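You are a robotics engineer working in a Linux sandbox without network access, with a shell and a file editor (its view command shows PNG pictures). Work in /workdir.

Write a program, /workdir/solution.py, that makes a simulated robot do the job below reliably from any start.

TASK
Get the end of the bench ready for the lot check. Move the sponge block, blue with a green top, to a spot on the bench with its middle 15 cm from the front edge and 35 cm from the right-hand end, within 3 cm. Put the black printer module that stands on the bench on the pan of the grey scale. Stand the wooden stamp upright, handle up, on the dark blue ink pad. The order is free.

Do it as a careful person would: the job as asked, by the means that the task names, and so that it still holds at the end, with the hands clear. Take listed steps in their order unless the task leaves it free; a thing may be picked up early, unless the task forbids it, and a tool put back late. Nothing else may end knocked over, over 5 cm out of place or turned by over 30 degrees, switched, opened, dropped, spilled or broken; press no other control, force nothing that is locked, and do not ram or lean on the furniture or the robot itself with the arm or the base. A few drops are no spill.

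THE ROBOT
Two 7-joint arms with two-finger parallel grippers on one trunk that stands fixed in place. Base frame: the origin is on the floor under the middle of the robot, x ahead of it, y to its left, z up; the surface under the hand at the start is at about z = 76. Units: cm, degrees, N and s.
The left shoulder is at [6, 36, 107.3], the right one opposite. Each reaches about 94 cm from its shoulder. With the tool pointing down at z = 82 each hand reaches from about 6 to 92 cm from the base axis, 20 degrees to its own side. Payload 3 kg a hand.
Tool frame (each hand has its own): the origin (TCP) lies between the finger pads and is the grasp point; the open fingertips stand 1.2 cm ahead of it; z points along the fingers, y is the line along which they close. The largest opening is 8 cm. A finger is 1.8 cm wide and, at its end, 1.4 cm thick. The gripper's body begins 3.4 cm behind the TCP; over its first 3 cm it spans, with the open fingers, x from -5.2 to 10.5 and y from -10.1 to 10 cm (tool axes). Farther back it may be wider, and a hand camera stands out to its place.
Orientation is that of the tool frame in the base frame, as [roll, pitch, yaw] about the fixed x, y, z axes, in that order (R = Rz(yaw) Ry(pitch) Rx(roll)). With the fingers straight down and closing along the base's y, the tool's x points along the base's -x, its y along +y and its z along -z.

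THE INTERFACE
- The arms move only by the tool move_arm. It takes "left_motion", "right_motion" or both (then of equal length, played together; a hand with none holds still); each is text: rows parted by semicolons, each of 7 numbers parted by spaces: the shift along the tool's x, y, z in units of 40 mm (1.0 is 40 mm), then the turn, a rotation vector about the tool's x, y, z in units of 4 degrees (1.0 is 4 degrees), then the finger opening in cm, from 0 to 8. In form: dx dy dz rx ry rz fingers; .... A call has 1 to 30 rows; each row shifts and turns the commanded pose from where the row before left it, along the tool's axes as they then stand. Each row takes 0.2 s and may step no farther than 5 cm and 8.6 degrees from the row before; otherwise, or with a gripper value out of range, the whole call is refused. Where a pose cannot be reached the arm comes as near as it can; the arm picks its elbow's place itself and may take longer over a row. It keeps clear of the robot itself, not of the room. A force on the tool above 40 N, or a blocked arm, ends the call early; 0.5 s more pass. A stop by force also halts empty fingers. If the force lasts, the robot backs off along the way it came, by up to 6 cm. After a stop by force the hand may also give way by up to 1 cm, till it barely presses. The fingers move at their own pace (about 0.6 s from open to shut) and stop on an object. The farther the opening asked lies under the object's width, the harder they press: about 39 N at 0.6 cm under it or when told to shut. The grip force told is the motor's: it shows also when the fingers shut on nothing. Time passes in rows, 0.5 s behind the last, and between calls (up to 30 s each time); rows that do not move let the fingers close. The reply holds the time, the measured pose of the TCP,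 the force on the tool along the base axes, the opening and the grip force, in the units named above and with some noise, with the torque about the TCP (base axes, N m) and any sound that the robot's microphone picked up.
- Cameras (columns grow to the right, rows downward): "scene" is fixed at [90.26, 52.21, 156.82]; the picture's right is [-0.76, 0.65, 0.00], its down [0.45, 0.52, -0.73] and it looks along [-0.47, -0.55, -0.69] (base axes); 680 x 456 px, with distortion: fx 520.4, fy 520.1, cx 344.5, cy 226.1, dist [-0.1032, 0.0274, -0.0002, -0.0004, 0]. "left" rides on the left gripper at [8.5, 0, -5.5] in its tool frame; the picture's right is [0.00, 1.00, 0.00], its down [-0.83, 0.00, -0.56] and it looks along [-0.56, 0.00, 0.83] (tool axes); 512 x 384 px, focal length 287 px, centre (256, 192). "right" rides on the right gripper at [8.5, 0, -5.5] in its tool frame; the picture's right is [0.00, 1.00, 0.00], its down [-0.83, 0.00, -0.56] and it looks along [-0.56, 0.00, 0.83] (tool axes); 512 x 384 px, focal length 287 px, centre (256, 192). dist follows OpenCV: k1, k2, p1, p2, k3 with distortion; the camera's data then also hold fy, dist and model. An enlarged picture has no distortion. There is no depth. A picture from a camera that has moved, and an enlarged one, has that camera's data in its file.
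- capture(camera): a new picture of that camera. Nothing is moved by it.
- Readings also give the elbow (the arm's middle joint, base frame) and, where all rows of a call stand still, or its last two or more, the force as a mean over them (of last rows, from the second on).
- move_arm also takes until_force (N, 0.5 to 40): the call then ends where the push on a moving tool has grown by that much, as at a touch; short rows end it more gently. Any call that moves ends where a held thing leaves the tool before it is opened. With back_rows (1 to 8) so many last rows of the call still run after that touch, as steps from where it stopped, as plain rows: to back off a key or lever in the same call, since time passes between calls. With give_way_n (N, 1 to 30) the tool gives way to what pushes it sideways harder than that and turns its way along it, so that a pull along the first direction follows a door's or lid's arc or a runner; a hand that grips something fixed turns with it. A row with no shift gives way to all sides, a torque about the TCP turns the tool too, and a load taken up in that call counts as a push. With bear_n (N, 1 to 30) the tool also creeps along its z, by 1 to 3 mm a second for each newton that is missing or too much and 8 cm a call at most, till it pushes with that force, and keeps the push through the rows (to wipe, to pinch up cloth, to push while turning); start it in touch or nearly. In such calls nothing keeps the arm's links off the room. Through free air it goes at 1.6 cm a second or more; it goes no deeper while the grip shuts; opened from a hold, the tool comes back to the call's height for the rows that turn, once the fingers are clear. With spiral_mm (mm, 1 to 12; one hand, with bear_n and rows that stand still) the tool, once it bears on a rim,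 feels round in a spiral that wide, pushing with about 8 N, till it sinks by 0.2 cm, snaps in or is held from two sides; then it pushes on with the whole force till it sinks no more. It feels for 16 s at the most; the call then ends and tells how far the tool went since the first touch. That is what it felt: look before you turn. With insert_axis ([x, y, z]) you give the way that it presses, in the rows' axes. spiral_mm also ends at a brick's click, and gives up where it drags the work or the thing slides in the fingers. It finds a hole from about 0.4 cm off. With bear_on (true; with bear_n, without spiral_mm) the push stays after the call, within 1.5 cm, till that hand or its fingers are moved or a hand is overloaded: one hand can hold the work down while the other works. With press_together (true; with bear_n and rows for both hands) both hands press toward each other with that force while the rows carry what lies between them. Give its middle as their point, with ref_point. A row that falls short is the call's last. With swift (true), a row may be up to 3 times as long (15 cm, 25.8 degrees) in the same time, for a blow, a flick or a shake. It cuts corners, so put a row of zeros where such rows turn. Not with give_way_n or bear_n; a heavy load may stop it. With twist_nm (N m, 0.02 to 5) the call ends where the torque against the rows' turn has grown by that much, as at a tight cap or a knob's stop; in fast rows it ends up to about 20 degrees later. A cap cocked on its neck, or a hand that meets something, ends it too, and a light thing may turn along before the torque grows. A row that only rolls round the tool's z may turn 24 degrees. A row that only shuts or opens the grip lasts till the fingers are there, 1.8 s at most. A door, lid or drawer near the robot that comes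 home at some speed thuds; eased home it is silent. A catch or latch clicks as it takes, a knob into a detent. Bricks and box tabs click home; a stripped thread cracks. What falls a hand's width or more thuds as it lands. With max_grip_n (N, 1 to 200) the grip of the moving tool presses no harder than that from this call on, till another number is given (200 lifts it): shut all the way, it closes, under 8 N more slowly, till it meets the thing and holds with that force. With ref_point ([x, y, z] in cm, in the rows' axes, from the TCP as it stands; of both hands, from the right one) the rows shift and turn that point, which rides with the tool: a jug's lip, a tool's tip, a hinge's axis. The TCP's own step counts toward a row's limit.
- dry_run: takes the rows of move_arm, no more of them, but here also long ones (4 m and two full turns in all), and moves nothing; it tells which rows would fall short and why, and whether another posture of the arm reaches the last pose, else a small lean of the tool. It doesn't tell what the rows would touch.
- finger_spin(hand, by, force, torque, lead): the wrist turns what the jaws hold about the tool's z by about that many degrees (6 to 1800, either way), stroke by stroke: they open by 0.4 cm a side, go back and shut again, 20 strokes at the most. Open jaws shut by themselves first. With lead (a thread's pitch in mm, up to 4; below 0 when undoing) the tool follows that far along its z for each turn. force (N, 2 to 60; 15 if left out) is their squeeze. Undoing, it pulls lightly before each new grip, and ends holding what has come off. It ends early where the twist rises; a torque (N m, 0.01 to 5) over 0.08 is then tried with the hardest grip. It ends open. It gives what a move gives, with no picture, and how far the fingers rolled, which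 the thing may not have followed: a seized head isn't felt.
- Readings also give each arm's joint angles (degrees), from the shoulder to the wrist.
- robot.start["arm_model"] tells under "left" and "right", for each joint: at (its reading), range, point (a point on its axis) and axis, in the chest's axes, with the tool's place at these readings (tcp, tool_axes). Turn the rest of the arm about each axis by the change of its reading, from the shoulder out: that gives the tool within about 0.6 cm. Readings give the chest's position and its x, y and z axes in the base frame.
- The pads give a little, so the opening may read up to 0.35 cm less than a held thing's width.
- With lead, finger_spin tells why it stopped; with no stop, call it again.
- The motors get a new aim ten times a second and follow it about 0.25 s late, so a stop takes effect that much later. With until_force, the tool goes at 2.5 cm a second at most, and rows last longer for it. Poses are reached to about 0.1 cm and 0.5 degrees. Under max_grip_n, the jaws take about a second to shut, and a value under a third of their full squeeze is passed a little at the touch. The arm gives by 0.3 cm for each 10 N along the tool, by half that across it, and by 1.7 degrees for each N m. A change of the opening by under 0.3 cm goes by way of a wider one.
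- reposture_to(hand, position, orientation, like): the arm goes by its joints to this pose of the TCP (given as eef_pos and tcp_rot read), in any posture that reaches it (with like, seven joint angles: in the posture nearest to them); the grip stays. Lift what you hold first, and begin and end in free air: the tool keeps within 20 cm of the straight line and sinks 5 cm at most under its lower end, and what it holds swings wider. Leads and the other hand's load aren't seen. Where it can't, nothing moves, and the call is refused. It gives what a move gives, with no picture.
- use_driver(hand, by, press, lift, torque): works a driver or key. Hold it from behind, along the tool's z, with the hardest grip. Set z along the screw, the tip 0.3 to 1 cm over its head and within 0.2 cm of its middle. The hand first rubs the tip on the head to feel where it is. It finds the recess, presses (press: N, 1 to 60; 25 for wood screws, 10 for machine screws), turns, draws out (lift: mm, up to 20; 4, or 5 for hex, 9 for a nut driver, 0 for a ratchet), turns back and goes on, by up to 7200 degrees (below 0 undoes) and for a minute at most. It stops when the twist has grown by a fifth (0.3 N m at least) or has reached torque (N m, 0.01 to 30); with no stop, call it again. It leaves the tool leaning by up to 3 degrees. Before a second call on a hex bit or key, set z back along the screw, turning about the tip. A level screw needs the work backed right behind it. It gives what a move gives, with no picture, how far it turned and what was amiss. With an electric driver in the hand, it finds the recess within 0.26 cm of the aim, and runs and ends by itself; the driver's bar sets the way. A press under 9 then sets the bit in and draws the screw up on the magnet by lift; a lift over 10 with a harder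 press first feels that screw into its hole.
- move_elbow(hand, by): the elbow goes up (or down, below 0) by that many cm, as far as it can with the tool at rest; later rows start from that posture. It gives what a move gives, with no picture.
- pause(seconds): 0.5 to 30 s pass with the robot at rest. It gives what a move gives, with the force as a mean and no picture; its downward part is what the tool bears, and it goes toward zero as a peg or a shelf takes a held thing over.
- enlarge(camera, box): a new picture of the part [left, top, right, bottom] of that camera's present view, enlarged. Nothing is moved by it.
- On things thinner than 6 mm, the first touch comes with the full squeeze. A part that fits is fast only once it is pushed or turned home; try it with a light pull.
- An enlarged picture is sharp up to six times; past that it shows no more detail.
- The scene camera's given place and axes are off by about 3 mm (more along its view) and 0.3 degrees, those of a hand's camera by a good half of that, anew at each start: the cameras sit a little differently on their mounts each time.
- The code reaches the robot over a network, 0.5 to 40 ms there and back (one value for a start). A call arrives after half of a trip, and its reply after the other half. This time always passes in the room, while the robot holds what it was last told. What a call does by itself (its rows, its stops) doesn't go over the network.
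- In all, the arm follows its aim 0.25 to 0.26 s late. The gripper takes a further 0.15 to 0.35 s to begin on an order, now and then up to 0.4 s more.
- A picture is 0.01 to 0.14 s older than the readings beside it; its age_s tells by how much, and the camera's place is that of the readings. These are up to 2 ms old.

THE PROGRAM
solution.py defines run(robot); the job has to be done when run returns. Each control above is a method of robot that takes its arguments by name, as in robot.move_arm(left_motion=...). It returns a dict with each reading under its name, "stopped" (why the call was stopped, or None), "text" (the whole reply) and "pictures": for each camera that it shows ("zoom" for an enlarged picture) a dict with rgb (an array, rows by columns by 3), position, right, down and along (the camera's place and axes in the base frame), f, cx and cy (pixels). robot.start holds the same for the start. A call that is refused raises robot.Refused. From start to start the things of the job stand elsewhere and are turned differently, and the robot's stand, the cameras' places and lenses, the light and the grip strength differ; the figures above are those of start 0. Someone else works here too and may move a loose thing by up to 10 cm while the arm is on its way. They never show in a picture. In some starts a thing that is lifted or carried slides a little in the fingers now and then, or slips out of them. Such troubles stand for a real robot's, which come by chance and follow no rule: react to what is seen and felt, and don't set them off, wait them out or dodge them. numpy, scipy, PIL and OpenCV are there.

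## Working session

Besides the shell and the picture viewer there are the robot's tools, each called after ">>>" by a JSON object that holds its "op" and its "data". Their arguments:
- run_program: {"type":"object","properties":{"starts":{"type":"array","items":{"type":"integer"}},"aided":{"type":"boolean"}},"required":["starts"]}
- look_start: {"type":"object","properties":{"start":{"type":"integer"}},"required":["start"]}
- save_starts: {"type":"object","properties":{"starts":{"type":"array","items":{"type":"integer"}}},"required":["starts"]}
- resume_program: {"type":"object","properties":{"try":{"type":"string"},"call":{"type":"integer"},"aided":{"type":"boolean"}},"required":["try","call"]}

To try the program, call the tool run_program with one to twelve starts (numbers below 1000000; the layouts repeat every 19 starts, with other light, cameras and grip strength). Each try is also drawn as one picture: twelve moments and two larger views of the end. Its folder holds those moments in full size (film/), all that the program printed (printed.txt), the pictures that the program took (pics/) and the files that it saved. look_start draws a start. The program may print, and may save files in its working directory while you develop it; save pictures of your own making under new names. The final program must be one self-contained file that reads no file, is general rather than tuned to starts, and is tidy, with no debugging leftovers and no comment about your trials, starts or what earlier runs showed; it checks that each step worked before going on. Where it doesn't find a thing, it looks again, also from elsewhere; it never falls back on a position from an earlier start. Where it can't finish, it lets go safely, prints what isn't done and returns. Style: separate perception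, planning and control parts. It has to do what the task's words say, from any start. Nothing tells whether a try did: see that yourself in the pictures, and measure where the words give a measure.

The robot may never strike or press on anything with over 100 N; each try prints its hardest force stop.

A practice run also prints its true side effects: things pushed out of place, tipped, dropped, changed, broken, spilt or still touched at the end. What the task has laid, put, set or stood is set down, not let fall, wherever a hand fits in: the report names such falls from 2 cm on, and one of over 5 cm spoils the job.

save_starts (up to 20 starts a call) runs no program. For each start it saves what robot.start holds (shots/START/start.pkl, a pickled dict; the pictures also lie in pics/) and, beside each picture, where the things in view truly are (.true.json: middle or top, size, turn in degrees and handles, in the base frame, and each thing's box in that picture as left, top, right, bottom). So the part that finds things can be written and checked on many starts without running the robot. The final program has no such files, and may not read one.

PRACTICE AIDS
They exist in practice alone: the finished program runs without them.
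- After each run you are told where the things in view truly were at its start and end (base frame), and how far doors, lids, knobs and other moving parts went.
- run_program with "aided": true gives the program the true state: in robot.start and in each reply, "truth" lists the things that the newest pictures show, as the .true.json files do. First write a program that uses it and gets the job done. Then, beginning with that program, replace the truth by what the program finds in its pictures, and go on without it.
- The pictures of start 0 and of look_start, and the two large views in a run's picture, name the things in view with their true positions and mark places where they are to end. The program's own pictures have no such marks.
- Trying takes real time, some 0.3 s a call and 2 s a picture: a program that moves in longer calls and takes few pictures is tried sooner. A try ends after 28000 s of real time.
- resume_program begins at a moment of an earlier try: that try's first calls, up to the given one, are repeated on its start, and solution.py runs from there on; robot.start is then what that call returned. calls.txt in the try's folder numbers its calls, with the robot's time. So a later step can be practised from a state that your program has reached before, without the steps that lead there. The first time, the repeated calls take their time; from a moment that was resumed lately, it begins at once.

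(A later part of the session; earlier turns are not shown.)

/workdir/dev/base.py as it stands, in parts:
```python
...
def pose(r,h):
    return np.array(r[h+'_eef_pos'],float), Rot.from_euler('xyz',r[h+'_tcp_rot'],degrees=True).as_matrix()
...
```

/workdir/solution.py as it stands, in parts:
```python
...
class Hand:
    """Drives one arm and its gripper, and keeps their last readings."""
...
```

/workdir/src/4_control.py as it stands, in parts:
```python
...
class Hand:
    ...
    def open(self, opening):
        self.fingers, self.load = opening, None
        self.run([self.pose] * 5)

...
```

```bash
cd /workdir; cat src/4_control.py src/5_job.py; cat dev/spy.py
```

```text
# ======================================================================================
# Control
# ======================================================================================

GRIP_FORCE = {"sponge": 7.0, "module": 25.0, "stamp": 25.0}
TOUCH_FORCE = 3.0
ROWS_PER_CALL = 30


class Hand:
    """Drives one arm and its gripper, and keeps their last readings."""

    def __init__(self, robot, name):
        self.robot, self.name = robot, name
        self.arm = Arm(robot.start, name)
        self.fingers = 8.0
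        self.load = None
        self.read(robot.start)
        self.first_joints = self.joints

    def read(self, reply):
        self.pose = shift(*reply[f"{self.name}_eef_pos"]) @ turn("xyz", reply[f"{self.name}_tcp_rot"])
        self.joints = np.radians(reply[f"{self.name}_joint angles"])
        self.width = reply[f"{self.name}_gripper_width"]
        if self.width < 0.5 or "left the tool" in (reply["stopped"] or ""):
            self.load = None

    def move(self, control, **arguments):
        """Call one of the robot's controls; returns why it stopped early, if it did."""
        try:
            reply = control(**arguments)
        except self.robot.Refused as refusal:
            raise Setback(f"the robot refused a call: {refusal}") from refusal
        self.read(reply)
        return reply["stopped"]

    def rows(self, poses):
        rows, before = [], self.pose
        for pose in poses:
            step = np.linalg.inv(before) @ pose
            spin = Rotation.from_matrix(step[:3, :3]).as_rotvec(degrees=True)
            rows.append(" ".join(f"{value:.4f}" for value in (*step[:3, 3] / 4, *spin / 4, self.fingers)))
            before = pose
        return rows

    def run(self, poses, **options):
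        """Go through the poses, one row each, and settle; returns why it stopped early, if it did."""
        rows = self.rows([*poses, poses[-1], poses[-1]])
        for first in range(0, len(rows), ROWS_PER_CALL):
            motion = {f"{self.name}_motion": "; ".join(rows[first:first + ROWS_PER_CALL])}
            stopped = self.move(self.robot.move_arm, **motion, **options)
            if stopped:
                return stopped
        return None

    def follow(self, path, within=0.7, **options):
        """Go along a path; it is a setback if there is none or the hand does not get to its end."""
        if path is None:
            raise Setback(f"there is no clear path for the {self.name} hand")
        stopped = self.run(path.poses, **options)
        if distance(self.pose, path.poses[-1]) > within:
            raise Setback(stopped or f"the {self.name} hand fell short of its aim")

    def shift_height(self, by, step, **options):
        """Go straight up or down, in steps of at most the given length."""
        count = int(abs(by) / step) + 1
        return self.run([shift(z=by * (i + 1) / count) @ self.pose for i in range(count)], **options)

    def lower_to_touch(self, height, extra):
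        """Go down until the load touches, slowly from just over the tool height where it should;
        True if it did."""
        drop = self.pose[2, 3] - height
        if drop > 1.2 and self.shift_height(1.0 - drop, 0.25, until_force=TOUCH_FORCE):
            return True
        return bool(self.shift_height(height - extra - self.pose[2, 3], 0.1, until_force=TOUCH_FORCE))

    def load_height(self):
        """Of the held thing's lowest point over the bench."""
        return transform(self.pose @ self.load.pose, outline(self.load.name))[:, 2].min() - BENCH_Z

    def grip(self, name):
        self.fingers = 0.0
        self.run([self.pose] * 5, max_grip_n=GRIP_FORCE[name])

    def open(self, opening):
        self.fingers, self.load = opening, None
        self.run([self.pose] * 5)

    def has_drifted(self):
        """Has the upper arm rolled far from its posture at the start?"""
        return np.degrees(abs(self.joints[2] - self.first_joints[2])) > 75

    def reposture(self, pose):
        """Go to a pose by the joints, in the posture nearest to that of the start."""
        self.move(self.robot.reposture_to, hand=self.name, position=pose[:3, 3].tolist(),
                  orientation=Rotation.from_matrix(pose[:3, :3]).as_euler("xyz", degrees=True).tolist(),
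                  like=np.degrees(self.first_joints).tolist())

    def look(self):
        return View(self.robot.capture(camera=self.name)["pictures"][self.name], self.pose, self.width)


# ======================================================================================
# The job
# ======================================================================================

STEPS = {"module": "the printer module does not stand on the pan of the scale",
         "sponge": "the sponge is not at its spot",
         "stamp": "the stamp does not stand on the ink pad"}
TOLERANCE = {"module": 3.0, "sponge": 1.8, "stamp": 1.5}
SQUEEZE = {"module": 0.9, "sponge": 3.5, "stamp": 0.4}  # how far the opening may lie under a held thing's size
TRIES_PER_THING = 8
FRUITLESS_ROUNDS = 3
SAFE_Z = 115.0

# Poses of the left hand as (position, heading, tilt); those of the right hand are their mirror images.
VIEWPOINTS = [((56, 22, 118), 0, 0), ((44, 22, 122), 0, -30)]
MORE_VIEWPOINTS = [((56, 0, 116), 15, -8), ((42, 44, 120), -15, -25)]
PARKING = (30, 56, SAFE_Z), 30, 0


def pose_for(hand, position, heading, tilt):
    side = hand.arm.side
    return tool_pose(np.multiply(position, (1, side, 1)), side * heading, tilt)


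class Errand:
    """Carries out one transfer, and checks each stage of it."""

    def __init__(self, hand, scene, transfer):
        self.hand, self.scene = hand, scene
        self.name, self.grasp, self.stop = transfer.name, transfer.grasp, transfer.stop
        self.opening = OPENING[self.name]
        self.rest = scene.things[self.name]  # where the thing rests or last rested

    def router(self):
        return Router(self.hand.arm, self.scene, self.opening, self.hand.load)

    def close_router(self):
        """For moves in which the fingers are at the thing."""
        return Router(self.hand.arm, self.scene.around(self.name, self.rest), self.opening)

    def run(self):
        self.approach()
        try:
            self.take()
            self.set_down(self.bring())
        finally:
            self.let_go()

    def sight(self):
        """Find the thing from where the hand is, and note it in the scene."""
        self.scene.things.pop(self.name, None)
        pose = locate(self.hand.look(), self.scene, self.name, self.rest)
        if pose is not None:
            self.scene.things[self.name] = pose
        return pose

    def aim(self):
        """Correct the grasp by a look from near."""
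        pose = self.sight()
        if pose is None:
            raise Setback("it is not in view")
        grasp = nearest_grasp(self.name, pose, self.grasp)
        twist = np.degrees(rotation_between(grasp, self.grasp).magnitude())
        if distance(grasp, self.grasp) > 1.5 or twist > 20 or abs(lean(pose) - lean(self.rest)) > 20:
            raise Setback("it does not lie as it was seen")
        self.grasp, self.rest = grasp, pose

    def approach(self):
        hand = self.hand
        hand.fingers = self.opening
        hand.follow(self.router().free_move(hand.joints, backed_off(self.grasp)))
        self.aim()
        hand.follow(self.close_router().along(hand.joints, [backed_off(self.grasp, HOVER / 2)], step=1.5))
        self.aim()

    def take(self):
        hand = self.hand
        path = self.close_router().along(hand.joints, [backed_off(self.grasp, 4), self.grasp], step=1.0)
        hand.follow(path, within=1.0, until_force=TOUCH_FORCE + 1)
        hand.grip(self.name)
        load = Load(self.name, np.linalg.inv(hand.pose) @ self.rest)
        if not -SQUEEZE[self.name] < hand.width - grip_span(load) < 0.5:
            raise Setback("the fingers did not close on it")
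        hand.load, self.grasp, width = load, hand.pose, hand.width
        hand.follow(self.close_router().along(hand.joints, [raised(hand.pose, load)], step=1.0))
        self.check_hold()
        if self.name == "stamp" and hand.width < width - 0.15:
            raise Setback("it slides in the fingers")

    def check_hold(self):
        if self.hand.load is None:
            raise Setback("it slipped out of the fingers")

    def bring(self):
        """Carry the thing over its place; returns the tool pose at which it will rest."""
        hand = self.hand
        for _ in range(3):
            tool = plan_set_down(hand.arm, hand.joints, self.scene, hand.load, self.stop)
            if tool is None:
                raise Setback("there is no clear way to set it down")
            hand.follow(self.router().carry(hand.joints, raised(tool, hand.load)))
            self.check_hold()
            if self.stop is not None or not self.support_has_moved():
                return tool
        raise Setback(f"the {SUPPORT[self.name]} is not where it was seen")

    def support_has_moved(self):
        """Look past the held thing at what it is to rest on, and correct the scene if need be."""
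        support, hand = SUPPORT[self.name], self.hand
        if support is None:
            return False
        view = hand.look()
        if self.name == "module":
            view = view.without([solid_around(self.name, hand.pose @ hand.load.pose, 0.3)])
        pose = relocate_support(view, self.scene, support)
        if pose is not None:
            self.scene.things[support] = pose
        return pose is not None

    def set_down(self, tool):
        hand, rest = self.hand, tool @ self.hand.load.pose
        if not hand.lower_to_touch(tool[2, 3], extra=0.8) or hand.pose[2, 3] > tool[2, 3] + 2.5:
            raise Setback("it did not touch down at the expected height")
        hand.load, self.rest = None, rest

    def put_back(self):
        """Set a thing that is still held down where it was taken, or else below the hand."""
        hand, load = self.hand, self.hand.load
        with suppress(Setback):
            if hand.load_height() < CARRY_HEIGHT - 1:
                hand.shift_height(CARRY_HEIGHT - hand.load_height(), 1.0)
            self.check_hold()
            hand.follow(self.router().carry(hand.joints, raised(self.grasp, load)))
        if hand.load:
            ground = self.scene.ground(hand.pose[:3, 3]) - BENCH_Z
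            hand.lower_to_touch(hand.pose[2, 3] - hand.load_height() + ground, extra=2.5)

    def let_go(self):
        """Open the fingers, draw back, and see how the thing has come to rest."""
        hand = self.hand
        if hand.load:
            self.put_back()
        hand.open(self.opening)
        path = self.close_router().retreat(hand.joints)
        if path:
            hand.follow(path)
        else:
            hand.shift_height(HOVER, 1.0, until_force=3 * TOUCH_FORCE)
        self.sight()


class Job:
    """Surveys the bench and runs errands until all is done or nothing more can be done."""

    def __init__(self, robot):
        self.hands = [Hand(robot, name) for name in HANDS]  # the one that worked last comes first
        self.scene = Scene()
        self.tries = dict.fromkeys(STEPS, 0)

    def rise(self, hand):
        if hand.pose[2, 3] < SAFE_Z - 1:
            hand.shift_height(SAFE_Z - hand.pose[2, 3], 3.0, until_force=3 * TOUCH_FORCE)

    def go(self, hand, place):
        """Move an empty hand; if no path is found, start afresh from the parking place."""
        hand.fingers = 8.0
        router, pose = Router(hand.arm, self.scene, hand.fingers), pose_for(hand, *place)
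        path = router.free_move(hand.joints, pose)
        if path is None:
            self.rise(hand)
            hand.reposture(pose_for(hand, *PARKING))
            path = router.free_move(hand.joints, pose)
        hand.follow(path)

    def park(self, hand):
        self.go(hand, PARKING)
        if hand.has_drifted():
            with suppress(Setback):
                hand.reposture(hand.pose)

    def look_from(self, viewpoints):
        views = []
        for hand in self.hands:
            for viewpoint in viewpoints:
                with suppress(Setback):
                    self.go(hand, viewpoint)
                    views.append(hand.look())
            self.park(hand)
        return views

    def survey(self):
        """Read the scene afresh, from more places if something does not show."""
        views = self.look_from(VIEWPOINTS)
        scene, unseen = read_scene(views, self.scene)
        if unseen - {"bin", "brush"}:
            scene, _ = read_scene(views + self.look_from(MORE_VIEWPOINTS), self.scene)
        self.scene = scene

    def is_known(self, name):
        return all(thing in self.scene.things for thing in (name, SUPPORT[name]) if thing)

    def is_done(self, name):
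        if not self.is_known(name):
            return False
        pose = self.scene.things[name]
        miss = (pose - self.scene.goal(name))[:3, 3]
        return lean(pose) < 10 and np.linalg.norm(miss[:2]) < TOLERANCE[name] and abs(miss[2]) < 0.5

    def undone(self):
        return [name for name in STEPS if not self.is_done(name)]

    def next_transfer(self):
        names = [name for name in self.undone() if self.is_known(name) and self.tries[name] < TRIES_PER_THING]
        names.sort(key=lambda name: self.tries[name] >= TRIES_PER_THING / 2)
        return plan_next({hand.name: hand.arm for hand in self.hands},
                         {hand.name: hand.joints for hand in self.hands}, self.scene, names)

    def attempt(self, transfer):
        self.tries[transfer.name] += 1
        self.hands.sort(key=lambda hand: hand.name != transfer.hand)
        try:
            Errand(self.hands[0], self.scene, transfer).run()
        except Setback as setback:
            print(f"The {transfer.name} needs another look: {setback}")

    def run(self):
        for hand in self.hands:
            self.rise(hand)
        self.park(self.hands[-1])
        fruitless = 0
        while fruitless < FRUITLESS_ROUNDS:
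            self.survey()
            if not self.undone():
                return
            transfer = self.next_transfer()
            if transfer:
                self.attempt(transfer)
            else:
                fruitless += 1


def run(robot):
    job = Job(robot)
    try:
        job.run()
    except Setback as setback:
        print(f"Giving up: {setback}")
    print("\n".join(f"Not done: {STEPS[name]}" for name in job.undone()) or "The bench is ready for the lot check.")


# ---- development logging only ----
import pickle
NAMES={'sponge':'sponge','tested printer module':'module','rubber stamp':'stamp','ink pad':'pad','kitchen scale':'scale','spray bottle':'bottle'}
LOG={'views':[], 'truth':{}, 'n':0,'t':0}
class Spy:
    def __init__(s,r): s.r=r; s.start=r.start; s.Refused=r.Refused
    def __getattr__(s,k):
        f=getattr(s.r,k)
        def g(**kw):
            o=f(**kw); LOG['n']+=1; LOG['t']=o.get('t',LOG['t']); LOG['last']=o if 't' in o else LOG['last']
            if k=='capture' and o.get('truth'):
                LOG['truth'].update({NAMES[t['name']]:t for t in o['truth'] if t['name'] in NAMES})
            if k=='capture':
                h=kw['camera']; LOG['views'].append(dict(n=LOG['n'],hand=h,tool=shift(*LOG['last'][h+'_eef_pos'])@turn('xyz',LOG['last'][h+'_tcp_rot']),width=LOG['last'][h+'_gripper_width'],truth=o.get('truth'),pic={a:b for a,b in o['pictures'][h].items() if a!='rgb'}))
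            if k=='reposture_to': print('  [%d] REPOSTURE'%LOG['n'])
            if o.get('stopped') and 'changed by as much' not in o['stopped']: print('  [%d t=%.0f]'%(LOG['n'],o['t']),o['stopped'][:90])
            return o
        return g
def _e(n,p):
    t=LOG['truth'].get(n)
    if p is None: return n+':None'
    if not t: return '%s:%s/%.0f'%(n,middle_of(n,p).round(1).tolist(),lean(p))
    return '%s:%.1f/%.0f-%.0f'%(n,np.linalg.norm((middle_of(n,p)-t['centre'])[:2]),lean(p),t.get('tilt') or 0)
def _wrap(cls,name,after):
    f=getattr(cls,name)
    def g(self,*a,**k):
        r=f(self,*a,**k); after(self,r,*a); return r
    setattr(cls,name,g)
VERBOSE=True
if VERBOSE:
    _wrap(Job,'survey',lambda s,r:print('[%d t=%.0f] survey'%(LOG['n'],LOG['t']),*[_e(n,s.scene.things.get(n)) for n in ('module','sponge','stamp','pad','scale','bottle')],'todo',s.undone()))
    _wrap(Errand,'sight',lambda s,r:print('  [%d] sight'%LOG['n'],_e(s.name,r)))
    _wrap(Hand,'grip',lambda s,r,n:print('  [%d] grip'%LOG['n'],s.name,s.width,'tilt %.0f'%(180-lean(s.pose))))
    _wrap(Hand,'lower_to_touch',lambda s,r,h:print('  [%d] touch'%LOG['n'],r,'%.2f'%(s.pose[2,3]-h),s.width))
    _wrap(Job,'run',lambda s,r:print('joints',*[np.degrees(h.joints).round().tolist() for h in s.hands]))
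_wrap(Errand,'support_has_moved',lambda s,r:r and print('  [%d] SUPPORT MOVED'%LOG['n'],_e(SUPPORT[s.name],s.scene.things[SUPPORT[s.name]])))
_wrap(Job,'look_from',lambda s,r,v:(v is MORE_VIEWPOINTS or len(r)!=4) and print('  [%d] views'%LOG['n'],len(r),v is MORE_VIEWPOINTS))
_run=run
def run(robot):
    try: _run(Spy(robot))
    finally: pickle.dump(LOG['views'],open('views.pkl','wb'))
```

```bash
cd /workdir; cat src/[0-9]_*.py > solution.py; python -m pyflakes solution.py 2>&1 | head; python -c "import solution"; wc solution.py; cp -r src src_bak2
```

```text
python3.13: No module named pyflakes
 1301  7089 60185 solution.py
```

>>> {"op": "run_program", "data": {"starts": [100,101,102,103,104,105]}}

```text
start 100: the program ran to its end; ended at 209 s after 85 calls; force stops 0; side effects: none; picture: runs/014_start100/film.png
truly, at the start (base frame, cm): sponge middle [57.7, 8.5, 77.6]; packing end top [65.0, 20.0, 76.0], turned -90.0 degrees; tested printer module middle [37.6, 5.9, 77.6], turned 20.0 degrees; kitchen scale pan top [68.8, -25.0, 77.8], turned -90.0 degrees; rubber stamp middle [86.1, 2.1, 79.9], turned -109.0 degrees; ink pad middle [68.0, -7.3, 76.6], turned -19.0 degrees; kitchen scale tare button middle [58.4, -30.5, 77.9], slid to -0.0 (shut 0.0, open 0.2); lot card middle [73.0, 8.0, 76.0], turned -86.0 degrees; kitchen scale middle [67.0, -25.0, 76.9], turned -90.0 degrees; spray bottle trigger middle [93.3, 25.4, 98.5], turned to -0.0 degrees (shut 0.0, open 20.0); spray bottle middle [92.0, 22.0, 89.5], turned -110.0 degrees; anti-static brush middle [77.8, 42.3, 77.0], turned -10.0 degrees; reject bin middle [63.5, 61.0, 78.7], turned -90.0 degrees
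truly, at the end (base frame, cm): sponge middle [43.2, -4.9, 77.6]; packing end top [65.0, 20.0, 76.0], turned -90.0 degrees; tested printer module middle [69.0, -24.9, 79.4], turned -29.0 degrees; kitchen scale pan top [68.8, -25.0, 77.8], turned -90.0 degrees; rubber stamp middle [68.5, -7.0, 81.1], turned 159.0 degrees; ink pad middle [68.0, -7.3, 76.6], turned -19.0 degrees
truly, parts that move: kitchen scale tare button slides from 0 (shut) to 2 (open) mm: -0 at the start, -0 to -0 on the way, -0 at the end; spray bottle trigger turns from 0 (shut) to 20 (open) degrees: -0 at the start, -0 to -0 on the way, -0 at the end
The bench is ready for the lot check.

start 101: the program ran to its end; ended at 445 s after 174 calls; force stops 0; side effects: module tested1 tipped; ink pad was pushed out of place; picture: runs/014_start101/film.png
truly, at the start (base frame, cm): sponge middle [71.6, 26.4, 77.6]; packing end top [70.0, 25.0, 76.0], turned -90.0 degrees; tested printer module middle [45.0, 18.6, 77.6], turned -162.0 degrees; kitchen scale pan top [73.8, -20.0, 77.8], turned -90.0 degrees; rubber stamp middle [87.3, -5.1, 79.9], turned -120.0 degrees; ink pad middle [61.7, -1.1, 76.6], turned -79.0 degrees; kitchen scale tare button middle [63.4, -25.5, 77.9], slid to -0.0 (shut 0.0, open 0.2); kitchen scale middle [72.0, -20.0, 76.9], turned -90.0 degrees; lot card middle [78.0, 13.0, 76.0], turned -86.0 degrees; spray bottle trigger middle [98.3, 30.4, 98.5], turned to -0.0 degrees (shut 0.0, open 20.0); anti-static brush middle [82.9, 47.3, 77.0], turned -10.0 degrees
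truly, at the end (base frame, cm): sponge middle [48.3, -0.2, 77.6]; packing end top [70.0, 25.0, 76.0], turned -90.0 degrees; tested printer module middle [63.3, -13.3, 79.5], turned 126.0 degrees; kitchen scale pan top [74.1, -22.4, 77.8], turned -81.0 degrees; rubber stamp middle [68.1, -2.0, 81.1], turned -67.0 degrees; ink pad middle [68.0, -2.1, 76.6], turned -73.0 degrees
truly, parts that move: kitchen scale tare button slides from 0 (shut) to 2 (open) mm: -0 at the start, -0 to -0 on the way, -0 at the end; spray bottle trigger turns from 0 (shut) to 20 (open) degrees: -0 at the start, -0 to -0 on the way, -0 at the end; emergency stop button slides from 0 (shut) to 7 (open) mm: 0 at the start, 0 to 0 on the way, 0 at the end; top tool cabinet drawer slides from 0 (shut) to 313 (open) mm: 0 at the start, 0 to 0 on the way, 0 at the end
The module needs another look: it slipped out of the fingers
The module needs another look: stopped in row 24 (right hand): the held thing left the tool; the commanded pose is now the measured one
Not done: the printer module does not stand on the pan of the scale

start 102: the program ran to its end; ended at 210 s after 86 calls; force stops 0; side effects: none; picture: runs/014_start102/film.png
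truly, at the start (base frame, cm): sponge middle [64.2, 32.1, 77.6]; packing end top [55.0, 20.0, 76.0], turned -90.0 degrees; tested printer module middle [36.2, 24.8, 77.6], turned -80.0 degrees; kitchen scale pan top [58.8, -25.0, 77.8], turned -90.0 degrees; rubber stamp middle [84.0, -8.2, 79.9], turned 91.0 degrees; ink pad middle [74.5, -1.7, 76.6], turned -177.0 degrees; spray bottle trigger middle [83.3, 25.4, 98.5], turned to -0.0 degrees (shut 0.0, open 20.0); spray bottle middle [82.0, 22.0, 89.5], turned -110.0 degrees; kitchen scale tare button middle [48.4, -30.5, 77.9], slid to -0.0 (shut 0.0, open 0.2); kitchen scale middle [57.0, -25.0, 76.9], turned -90.0 degrees; lot card middle [63.0, 8.0, 76.0], turned -86.0 degrees; anti-static brush middle [67.9, 42.3, 77.0], turned -10.0 degrees; reject bin middle [53.5, 61.0, 78.7], turned -90.0 degrees; emergency stop button middle [73.5, 62.0, 83.8], slid to 0.0 (shut 0.0, open 0.7)
truly, at the end (base frame, cm): sponge middle [32.9, -5.7, 77.6]; packing end top [55.0, 20.0, 76.0], turned -90.0 degrees; tested printer module middle [58.3, -25.3, 79.4], turned -135.0 degrees; kitchen scale pan top [58.8, -25.0, 77.8], turned -90.0 degrees; rubber stamp middle [74.4, -2.2, 81.1], turned 178.0 degrees; ink pad middle [74.5, -1.7, 76.6], turned -177.0 degrees; reject bin middle [53.5, 61.0, 78.7], turned -90.0 degrees
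truly, parts that move: spray bottle trigger turns from 0 (shut) to 20 (open) degrees: -0 at the start, -0 to -0 on the way, -0 at the end; kitchen scale tare button slides from 0 (shut) to 2 (open) mm: -0 at the start, -0 to -0 on the way, -0 at the end; emergency stop button slides from 0 (shut) to 7 (open) mm: 0 at the start, 0 to 0 on the way, 0 at the end; lamp switch turns from -11 (shut) to 11 (open) degrees: 11 at the start, 11 to 11 on the way, 11 at the end; belt speed dial turns from -70 (shut) to 70 (open) degrees: 0 at the start, 0 to 0 on the way, 0 at the end; board belt switch turns from -11 (shut) to 11 (open) degrees: -11 at the start, -11 to -11 on the way, -11 at the end
The bench is ready for the lot check.

start 103: the program ran to its end; ended at 208 s after 85 calls; force stops 0; side effects: none; picture: runs/014_start103/film.png
truly, at the start (base frame, cm): sponge middle [55.5, 33.8, 77.6]; packing end top [55.0, 20.0, 76.0], turned -90.0 degrees; tested printer module middle [58.7, 22.3, 77.6], turned -77.0 degrees; kitchen scale pan top [58.8, -25.0, 77.8], turned -90.0 degrees; rubber stamp middle [80.6, -1.6, 79.9], turned -134.0 degrees; ink pad middle [47.3, -7.3, 76.6], turned 126.0 degrees; lot card middle [63.0, 8.0, 76.0], turned -86.0 degrees; kitchen scale middle [57.0, -25.0, 76.9], turned -90.0 degrees; kitchen scale tare button middle [48.4, -30.5, 77.9], slid to -0.0 (shut 0.0, open 0.2); spray bottle trigger middle [83.3, 25.4, 98.5], turned to -0.0 degrees (shut 0.0, open 20.0); spray bottle middle [82.0, 22.0, 89.5], turned -110.0 degrees; anti-static brush middle [67.9, 42.3, 77.0], turned -10.0 degrees
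truly, at the end (base frame, cm): sponge middle [33.0, -5.2, 77.6]; packing end top [55.0, 20.0, 76.0], turned -90.0 degrees; tested printer module middle [58.7, -25.3, 79.4], turned -120.0 degrees; kitchen scale pan top [58.8, -25.0, 77.8], turned -90.0 degrees; rubber stamp middle [47.3, -7.7, 81.1], turned -51.0 degrees; ink pad middle [47.3, -7.3, 76.6], turned 126.0 degrees; reject bin middle [53.5, 61.0, 78.7], turned -90.0 degrees
truly, parts that move: kitchen scale tare button slides from 0 (shut) to 2 (open) mm: -0 at the start, -0 to -0 on the way, -0 at the end; spray bottle trigger turns from 0 (shut) to 20 (open) degrees: -0 at the start, -0 to -0 on the way, -0 at the end
The bench is ready for the lot check.

start 104: the program ran to its end; ended at 210 s after 85 calls; force stops 0; side effects: none; picture: runs/014_start104/film.png
truly, at the start (base frame, cm): sponge middle [60.0, 45.4, 77.6]; packing end top [60.0, 25.0, 76.0], turned -90.0 degrees; tested printer module middle [43.9, 25.8, 77.6], turned 11.0 degrees; kitchen scale pan top [63.8, -20.0, 77.8], turned -90.0 degrees; rubber stamp middle [71.0, 1.7, 79.9], turned -89.0 degrees; ink pad middle [48.9, 14.2, 76.6], turned 55.0 degrees; kitchen scale middle [62.0, -20.0, 76.9], turned -90.0 degrees; kitchen scale tare button middle [53.4, -25.5, 77.9], slid to -0.0 (shut 0.0, open 0.2); anti-static brush middle [72.8, 47.3, 77.0], turned -10.0 degrees; lot card middle [68.0, 13.0, 76.0], turned -86.0 degrees; reject bin middle [58.5, 66.0, 78.7], turned -90.0 degrees; spray bottle middle [87.0, 27.0, 89.5], turned -110.0 degrees; emergency stop button middle [78.5, 67.0, 83.8], slid to 0.0 (shut 0.0, open 0.7)
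truly, at the end (base frame, cm): sponge middle [38.3, 0.0, 77.6]; packing end top [60.0, 25.0, 76.0], turned -90.0 degrees; tested printer module middle [63.8, -19.9, 79.4], turned -30.0 degrees; kitchen scale pan top [63.8, -20.0, 77.8], turned -90.0 degrees; rubber stamp middle [48.8, 14.3, 81.1], turned -127.0 degrees; ink pad middle [48.9, 14.2, 76.6], turned 55.0 degrees
truly, parts that move: kitchen scale tare button slides from 0 (shut) to 2 (open) mm: -0 at the start, -0 to -0 on the way, -0 at the end; emergency stop button slides from 0 (shut) to 7 (open) mm: 0 at the start, 0 to 0 on the way, 0 at the end; spray bottle trigger turns from 0 (shut) to 20 (open) degrees: -0 at the start, -0 to -0 on the way, -0 at the end
The bench is ready for the lot check.

start 105: the program ran to its end; ended at 208 s after 85 calls; force stops 0; side effects: none; picture: runs/014_start105/film.png
truly, at the start (base frame, cm): sponge middle [48.9, 25.0, 77.6]; packing end top [65.0, 25.0, 76.0], turned -90.0 degrees; tested printer module middle [38.8, 12.2, 77.6], turned 164.0 degrees; kitchen scale pan top [68.8, -20.0, 77.8], turned -90.0 degrees; rubber stamp middle [82.0, -4.1, 79.9], turned 64.0 degrees; ink pad middle [68.0, 0.7, 76.6], turned 5.0 degrees; kitchen scale tare button middle [58.4, -25.5, 77.9], slid to -0.0 (shut 0.0, open 0.2); kitchen scale middle [67.0, -20.0, 76.9], turned -90.0 degrees; lot card middle [73.0, 13.0, 76.0], turned -86.0 degrees
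truly, at the end (base frame, cm): sponge middle [42.5, 0.2, 77.6]; packing end top [65.0, 25.0, 76.0], turned -90.0 degrees; tested printer module middle [68.5, -20.3, 79.4], turned 120.0 degrees; kitchen scale pan top [68.8, -20.0, 77.8], turned -90.0 degrees; rubber stamp middle [68.0, 0.3, 81.1], turned 9.0 degrees; ink pad middle [68.0, 0.7, 76.6], turned 5.0 degrees
truly, parts that move: kitchen scale tare button slides from 0 (shut) to 2 (open) mm: -0 at the start, -0 to -0 on the way, -0 at the end; spray bottle trigger turns from 0 (shut) to 20 (open) degrees: -0 at the start, -0 to -0 on the way, -0 at the end
The bench is ready for the lot check.
```

View /workdir/runs/014_start101/film.png

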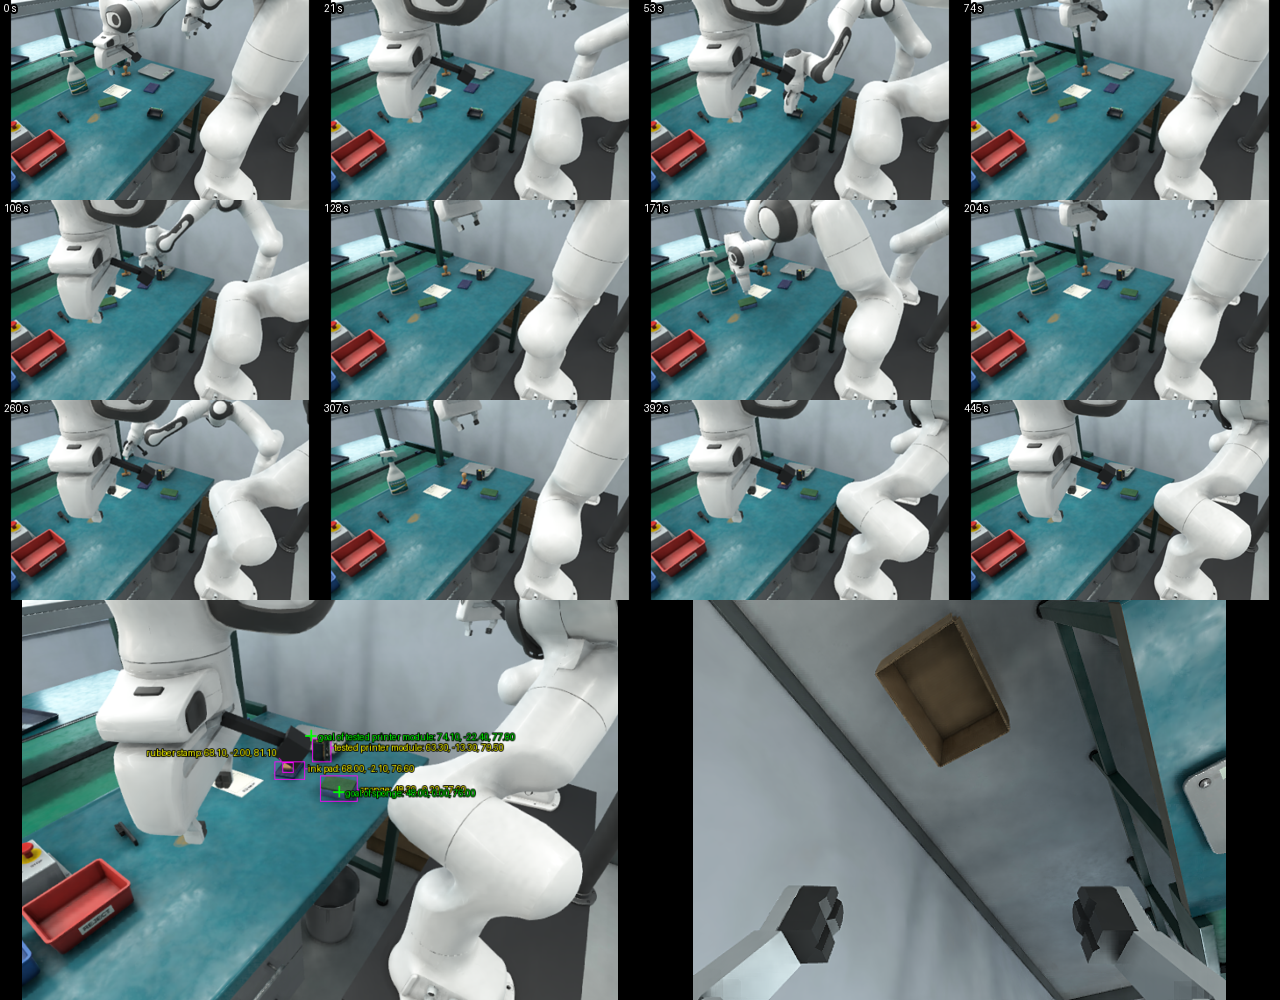

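```bash
cd /workdir/runs/014_start101; ls . film pics | head -120; cut -c1-170 calls.txt | head -180
```

```text
.:
calls.txt
film
film.png
pics
printed.txt
solution.py

film:
00_0s.png
01_21s.png
02_53s.png
03_74s.png
04_106s.png
05_128s.png
06_171s.png
07_204s.png
08_260s.png
09_307s.png
10_392s.png
11_445s.png

pics:
000_left.json
000_left.png
000_right.json
000_right.png
000_scene.json
000_scene.png
007_left.json
007_left.png
009_left.json
009_left.png
013_right.json
013_right.png
016_right.json
016_right.png
021_right.json
021_right.png
023_right.json
023_right.png
032_right.json
032_right.png
034_right.json
034_right.png
037_right.json
037_right.png
041_left.json
041_left.png
043_left.json
043_left.png
049_right.json
049_right.png
051_right.json
051_right.png
060_right.json
060_right.png
063_right.json
063_right.png
065_right.json
065_right.png
069_left.json
069_left.png
072_left.json
072_left.png
076_right.json
076_right.png
078_right.json
078_right.png
082_left.json
082_left.png
085_left.json
085_left.png
089_left.json
089_left.png
091_left.json
091_left.png
102_left.json
102_left.png
105_left.json
105_left.png
107_left.json
107_left.png
110_right.json
110_right.png
113_right.json
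113_right.png
116_left.json
116_left.png
119_left.json
119_left.png
122_right.json
122_right.png
125_right.json
125_right.png
129_right.json
129_right.png
131_right.json
131_right.png
137_right.json
137_right.png
142_right.json
142_right.png
144_right.json
144_right.png
147_right.json
147_right.png
151_left.json
151_left.png
154_left.json
154_left.png
157_right.json
157_right.png
159_right.json
159_right.png
163_left.json
163_left.png
165_left.json
165_left.png
169_right.json
1 5.0 s move_arm
2 9.2 s move_arm
3 13.1 s move_arm
4 15.0 s move_arm
5 15.0 s capture
6 17.4 s move_arm
7 17.4 s capture
8 21.3 s move_arm
9 25.7 s move_arm
10 25.7 s capture
11 28.0 s move_arm
12 28.0 s capture
13 32.0 s move_arm
14 40.7 s move_arm
15 41.5 s move_arm
16 41.5 s capture
17 43.9 s move_arm
18 43.9 s capture
19 47.7 s move_arm
20 50.0 s move_arm
21 53.1 s move_arm
22 55.8 s move_arm
23 58.5 s move_arm
24 58.5 s capture
25 63.4 s move_arm
26 63.4 s capture
27 65.8 s move_arm
28 65.8 s capture
29 69.7 s move_arm
30 74.0 s move_arm
31 74.1 s capture
32 76.4 s move_arm
33 76.4 s capture
34 80.3 s move_arm
35 88.7 s move_arm
36 89.4 s move_arm
37 89.4 s capture
38 91.8 s move_arm
39 91.8 s capture
40 95.6 s move_arm
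41 97.9 s move_arm
42 100.2 s move_arm
43 105.5 s move_arm
44 108.0 s move_arm
45 110.8 s move_arm
46 110.8 s capture
47 114.5 s move_arm
48 114.5 s capture
49 116.9 s move_arm
50 116.9 s capture
51 120.9 s move_arm
52 125.2 s move_arm
53 125.2 s capture
54 127.5 s move_arm
55 127.5 s capture
56 131.5 s move_arm
57 139.8 s move_arm
58 139.9 s capture
59 144.4 s move_arm
60 144.4 s capture
61 147.3 s move_arm
62 152.9 s move_arm
63 152.9 s capture
64 157.4 s move_arm
65 157.5 s capture
66 160.4 s move_arm
67 171.3 s move_arm
68 171.3 s capture
69 173.5 s move_arm
70 173.5 s capture
71 176.9 s move_arm
72 181.2 s move_arm
73 183.6 s move_arm
74 188.6 s move_arm
75 192.1 s move_arm
76 195.3 s move_arm
77 197.6 s move_arm
78 200.3 s move_arm
79 200.3 s capture
80 204.3 s move_arm
81 204.3 s capture
82 206.7 s move_arm
83 206.7 s capture
84 210.6 s move_arm
85 214.9 s move_arm
86 214.9 s capture
87 217.3 s move_arm
88 217.3 s capture
89 221.2 s move_arm
90 228.7 s move_arm
91 228.7 s capture
92 233.2 s move_arm
93 233.2 s capture
94 236.2 s move_arm
95 241.7 s move_arm
96 241.7 s capture
97 246.3 s move_arm
98 246.3 s capture
99 249.2 s move_arm
100 260.4 s move_arm
101 260.4 s capture
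102 262.6 s move_arm
103 262.7 s capture
104 266.0 s move_arm
105 268.4 s move_arm
106 270.7 s move_arm
107 274.2 s move_arm
108 274.2 s capture
109 276.8 s move_arm
110 279.6 s move_arm
111 281.9 s move_arm
112 284.7 s move_arm
113 284.7 s capture
114 288.3 s move_arm
115 288.3 s capture
116 290.6 s move_arm
117 290.6 s capture
118 294.6 s move_arm
119 300.2 s reposture_to
120 304.5 s move_arm
121 304.5 s capture
122 306.9 s move_arm
123 306.9 s capture
124 310.8 s move_arm
125 318.3 s move_arm
126 318.3 s capture
127 322.9 s move_arm
128 322.9 s capture
129 325.8 s move_arm
130 331.3 s move_arm
131 331.3 s capture
132 335.9 s move_arm
133 335.9 s capture
134 338.8 s move_arm
135 346.9 s move_arm
136 346.9 s capture
137 349.2 s move_arm
138 349.2 s capture
139 353.2 s move_arm
140 357.5 s move_arm
141 357.5 s capture
142 359.9 s move_arm
143 359.9 s capture
144 363.8 s move_arm
145 371.2 s move_arm
146 371.2 s capture
147 375.8 s move_arm
148 375.8 s capture
149 378.7 s move_arm
150 384.3 s move_arm
151 384.3 s capture
152 388.9 s move_arm
153 388.9 s capture
154 391.8 s move_arm
155 400.0 s move_arm
156 400.0 s capture
157 402.3 s move_arm
158 402.3 s capture
159 406.2 s move_arm
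160 410.6 s move_arm
161 410.6 s capture
162 412.9 s move_arm
163 412.9 s capture
164 416.9 s move_arm
165 424.4 s move_arm
166 424.4 s capture
167 428.9 s move_arm
168 428.9 s capture
169 431.8 s move_arm
170 437.4 s move_arm
171 437.4 s capture
172 441.9 s move_arm
173 441.9 s capture
174 444.9 s move_arm
```

```bash
cd /workdir; cat dev/tile.py; ls runs/014_start101/pics/*.png | xargs -n1 basename | tr '\n' ' '; python - <<'E'
from PIL import Image, ImageDraw
import glob
d='runs/014_start101/pics/'
names=['016_right','021_right','023_right','032_right','034_right','037_right','049_right','051_right','060_right','063_right','065_right','069_left']
W,H=512,384
im=Image.new('RGB',(W*3,H*4))
for i,n in enumerate(names):
    p=Image.open(d+n+'.png'); ImageDraw.Draw(p).text((5,5),n,fill='yellow'); im.paste(p,((i%3)*W,(i//3)*H))
im.save('/tmp/a.png')
E
```

```text
import sys,cv2,numpy as np
out=sys.argv[1]; cols=int(sys.argv[2]); W=int(sys.argv[3]); fs=sys.argv[4:]
H=W*3//4; ims=[]
for f in fs:
    im=cv2.imread(f); s=min(W/im.shape[1],H/im.shape[0]); im=cv2.resize(im,None,fx=s,fy=s,interpolation=cv2.INTER_AREA if s<1 else cv2.INTER_LINEAR)
    c=np.zeros((H,W,3),'u1'); c[:im.shape[0],:im.shape[1]]=im[:H,:W]
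    p=f.split('/'); cv2.putText(c,(p[-3][-9:]+' ' if len(p)>2 else '')+p[-1][:-4],(3,14),0,0.45,(0,255,255),1); ims.append(c)
while len(ims)%cols: ims.append(np.zeros((H,W,3),'u1'))
cv2.imwrite(out,np.vstack([np.hstack(ims[i:i+cols]) for i in range(0,len(ims),cols)]))
000_left.png 000_right.png 000_scene.png 007_left.png 009_left.png 013_right.png 016_right.png 021_right.png 023_right.png 032_right.png 034_right.png 037_right.png 041_left.png 043_left.png 049_right.png 051_right.png 060_right.png 063_right.png 065_right.png 069_left.png 072_left.png 076_right.png 078_right.png 082_left.png 085_left.png 089_left.png 091_left.png 102_left.png 105_left.png 107_left.png 110_right.png 113_right.png 116_left.png 119_left.png 122_right.png 125_right.png 129_right.png 131_right.png 137_right.png 142_right.png 144_right.png 147_right.png 151_left.png 154_left.png 157_right.png 159_right.png 163_left.png 165_left.png 169_right.png 171_right.png 174_left.png 176_left.png 180_right.png 182_right.png 185_left.png 187_left.png 191_right.png 193_right.png 196_left.png 199_left.png 202_right.png 204_right.png 208_left.png 210_left.png 
```

View /tmp/a.png

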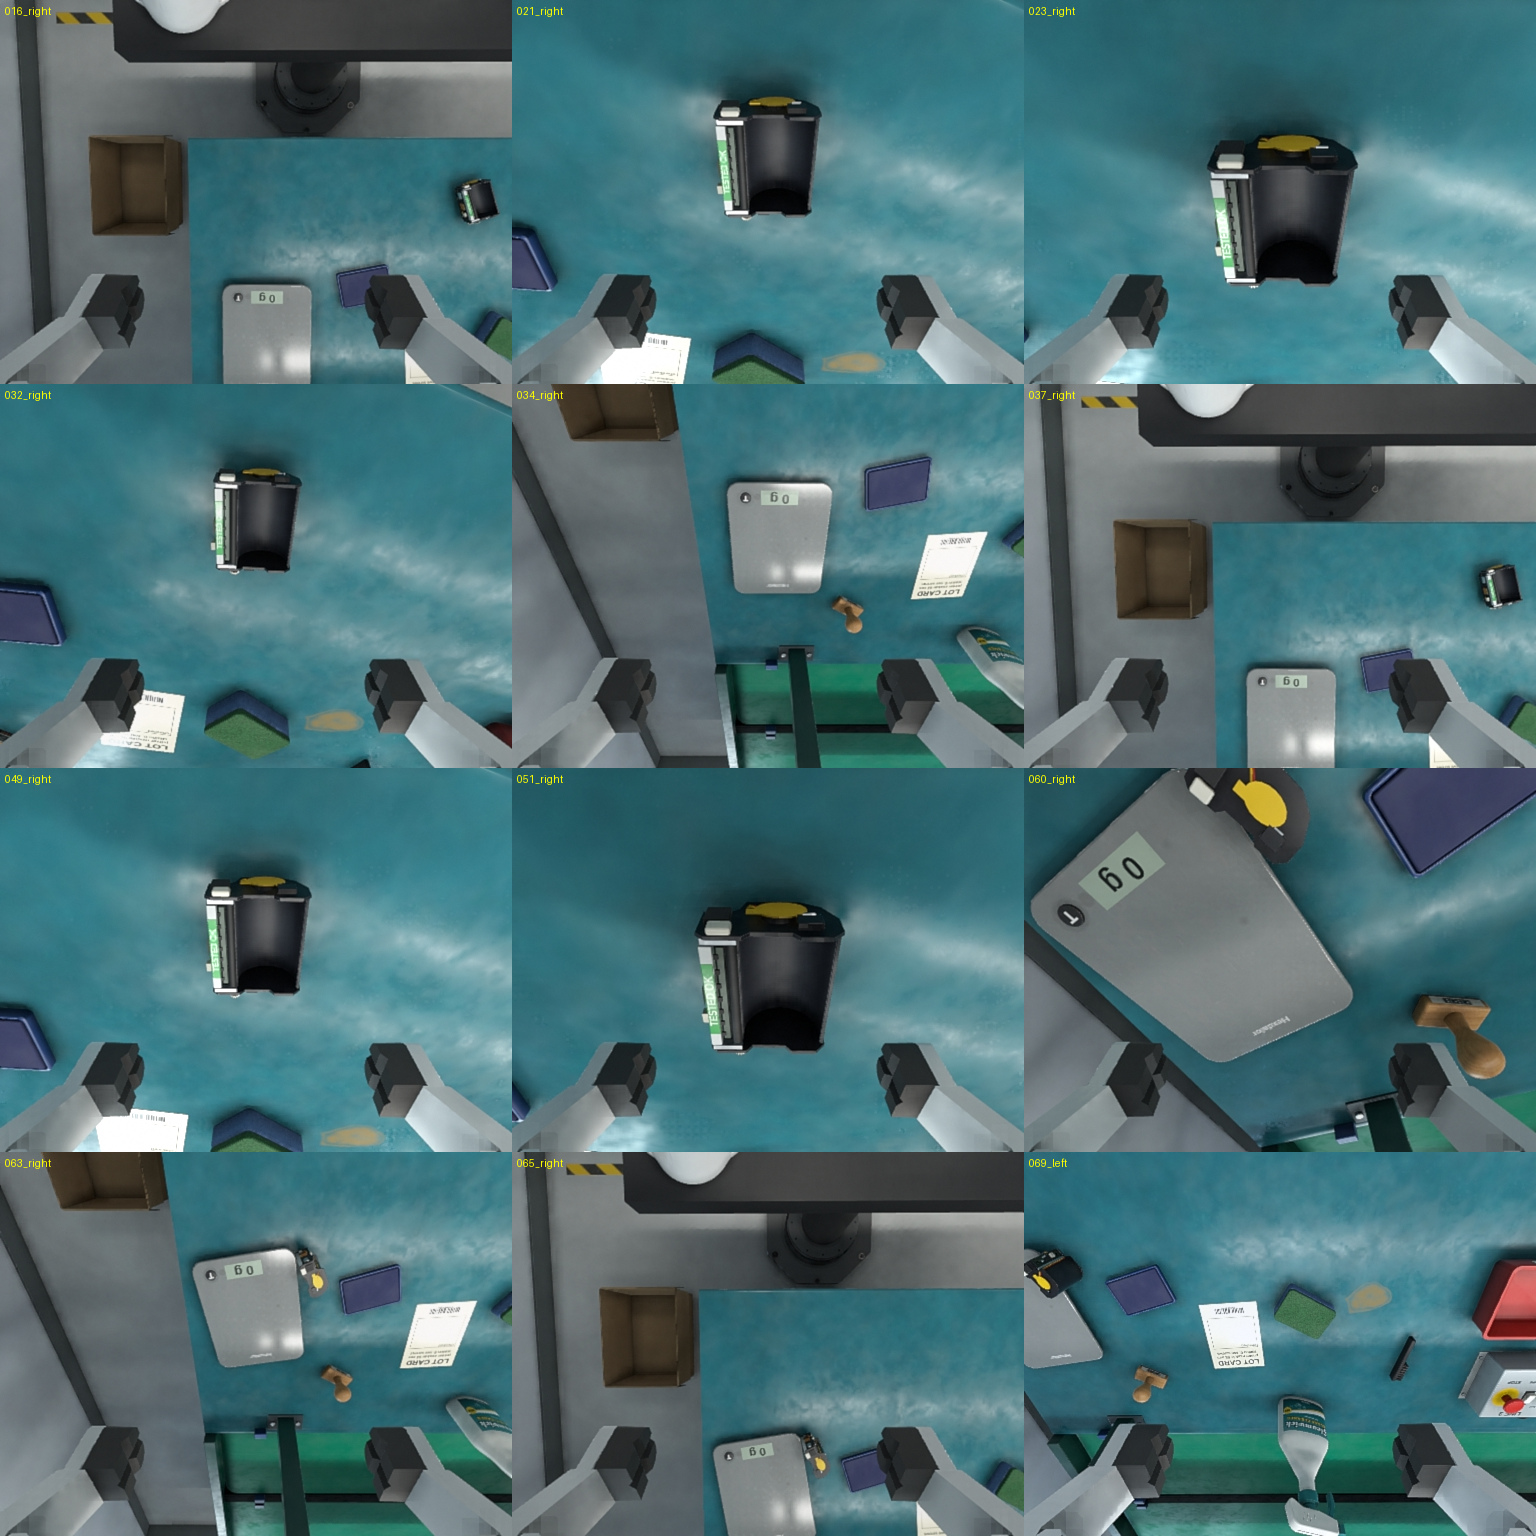

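```bash
cd /workdir; cat > dev/probe1.py <<'E'

def run(robot):
    hand = Hand(robot, "right"); hand.fingers = 0.0
    def show(tag):
        o = robot.capture(camera="right")
        robot.capture(camera="scene")
        t = {x['name']: x for x in o.get('truth', [])}
        m = t.get('tested printer module')
        print(tag, hand.pose[:3, 3].round(1), hand.width, m and (m['centre'], m.get('tilt')), t.get('ink pad', {}).get('centre'))
    print(robot.start['text'])
    show('start')
    start = hand.pose; end = start.copy(); end[:3, 3] = (73.8, -20, start[2, 3])
    for k in range(8):
        poses = [start + (k * 3 + i + 1) / 24 * (end - start) for i in range(3)]
        s = hand.run(poses)
        show(f'{k} {s}')
E
cat src/[0-9]_*.py dev/probe1.py > solution.py
```

```text
(no output)
```

>>> {"op": "resume_program", "data": {"try": "runs/014_start101", "call": 42, "aided": true}}

```text
start 101: the program ran to its end; ended at 113 s after 26 calls; force stops 0; side effects: none; picture: runs/015_start101/film.png
truly, at the start (base frame, cm): sponge middle [71.6, 26.4, 77.6]; packing end top [70.0, 25.0, 76.0], turned -90.0 degrees; tested printer module middle [45.0, 18.6, 77.6], turned -162.0 degrees; kitchen scale pan top [73.8, -20.0, 77.8], turned -90.0 degrees; rubber stamp middle [87.3, -5.1, 79.9], turned -120.0 degrees; ink pad middle [61.7, -1.1, 76.6], turned -79.0 degrees; kitchen scale tare button middle [63.4, -25.5, 77.9], slid to -0.0 (shut 0.0, open 0.2); kitchen scale middle [72.0, -20.0, 76.9], turned -90.0 degrees; lot card middle [78.0, 13.0, 76.0], turned -86.0 degrees; spray bottle trigger middle [98.3, 30.4, 98.5], turned to -0.0 degrees (shut 0.0, open 20.0); anti-static brush middle [82.9, 47.3, 77.0], turned -10.0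 degrees
truly, at the end (base frame, cm): sponge middle [71.6, 26.4, 77.6]; packing end top [70.0, 25.0, 76.0], turned -90.0 degrees; tested printer module middle [46.6, 15.8, 77.8], turned -169.0 degrees; kitchen scale pan top [73.8, -20.0, 77.8], turned -90.0 degrees; rubber stamp middle [87.3, -5.1, 79.9], turned -120.0 degrees; ink pad middle [61.7, -1.1, 76.6], turned -79.0 degrees; kitchen scale middle [72.0, -20.0, 76.9], turned -90.0 degrees; lot card middle [78.0, 13.0, 76.0], turned -86.0 degrees
truly, parts that move: kitchen scale tare button slides from 0 (shut) to 2 (open) mm: -0 at the start, -0 to -0 on the way, -0 at the end; spray bottle trigger turns from 0 (shut) to 20 (open) degrees: -0 at the start, -0 to -0 on the way, -0 at the end
t: 100.2
left_eef_pos: [30.03, 56.04, 114.87]
left_tcp_rot: [-179.7, 0.4, -150.2]
left_force: [0.6, 0.6, -0.5]
left_mean force: [0.34, 0.06, 0.0]
left_torque: [-0.03, 0.02, -0.01]
left_gripper_width: 8.0
left_finger_force: 0.0
left_joint angles: [-15.1, -48.8, -18.8, 147.1, -13.9, 80.1, 4.5]
left_elbow: [-13.01, 33.87, 134.16]
right_eef_pos: [45.18, 18.31, 81.92]
right_tcp_rot: [179.5, 0.0, -164.3]
right_force: [0.8, 0.7, -0.3]
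right_mean force: [-0.15, -0.46, -0.27]
right_torque: [0.0, 0.0, -0.04]
right_gripper_width: 5.65
right_finger_force: 20.3
right_joint angles: [30.2, 44.2, 26.9, 97.9, -26.4, 44.0, 54.1]
right_elbow: [27.77, -19.07, 124.87]
right joints allow a turn about the tool's z of: [110.0, -280.0]
chest position: [-0.01, -0.01, 107.28]
chest axes: [[1.0, 0.0, 0.0], [0.0, 1.0, 0.0], [0.0, 0.0, 1.0]]
start [45.2 18.3 81.9] 5.65 ([45.1, 18.4, 81.8], 22) [61.7, -1.1, 76.6]
0 stopped in row 5 (right hand): the held thing left the tool; the commanded pose is now the measured one [48.8 13.5 81.9] 0.0 ([46.6, 15.8, 77.8], 25) [61.7, -1.1, 76.6]
1 None [52.4  8.8 81.9] 0.0 ([46.6, 15.8, 77.8], 25) [61.7, -1.1, 76.6]
2 None [55.8  3.9 81.9] 0.0 ([46.6, 15.8, 77.8], 25) [61.7, -1.1, 76.6]
3 None [59.6 -0.8 82. ] 0.0 ([46.6, 15.8, 77.8], 25) [61.7, -1.1, 76.6]
4 None [63.2 -5.6 81.9] 0.0 ([46.6, 15.8, 77.8], 25) [61.7, -1.1, 76.6]
5 None [ 66.6 -10.5  81.9] 0.0 ([46.6, 15.8, 77.8], 25) [61.7, -1.1, 76.6]
6 None [ 70.2 -15.3  81.9] 0.0 ([46.6, 15.8, 77.8], 25) [61.7, -1.1, 76.6]
7 None [ 73.8 -20.   81.9] 0.0 ([46.6, 15.8, 77.8], 25) [61.7, -1.1, 76.6]
```

```bash
cd /workdir; ls runs/015_start101/pics | grep png | tr '\n' ' '; python dev/tile.py /tmp/a.png 3 512 $(ls runs/015_start101/pics/*_right.png | head -3) runs/014_start101/pics/023_right.png runs/014_start101/pics/051_right.png runs/014_start101/film/04_106s.png
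```

```text
057_right.png 058_scene.png 060_right.png 061_scene.png 063_right.png 064_scene.png 066_right.png 067_scene.png 069_right.png 070_scene.png 072_right.png 073_scene.png 075_right.png 076_scene.png 078_right.png 079_scene.png 081_right.png 082_scene.png 
```

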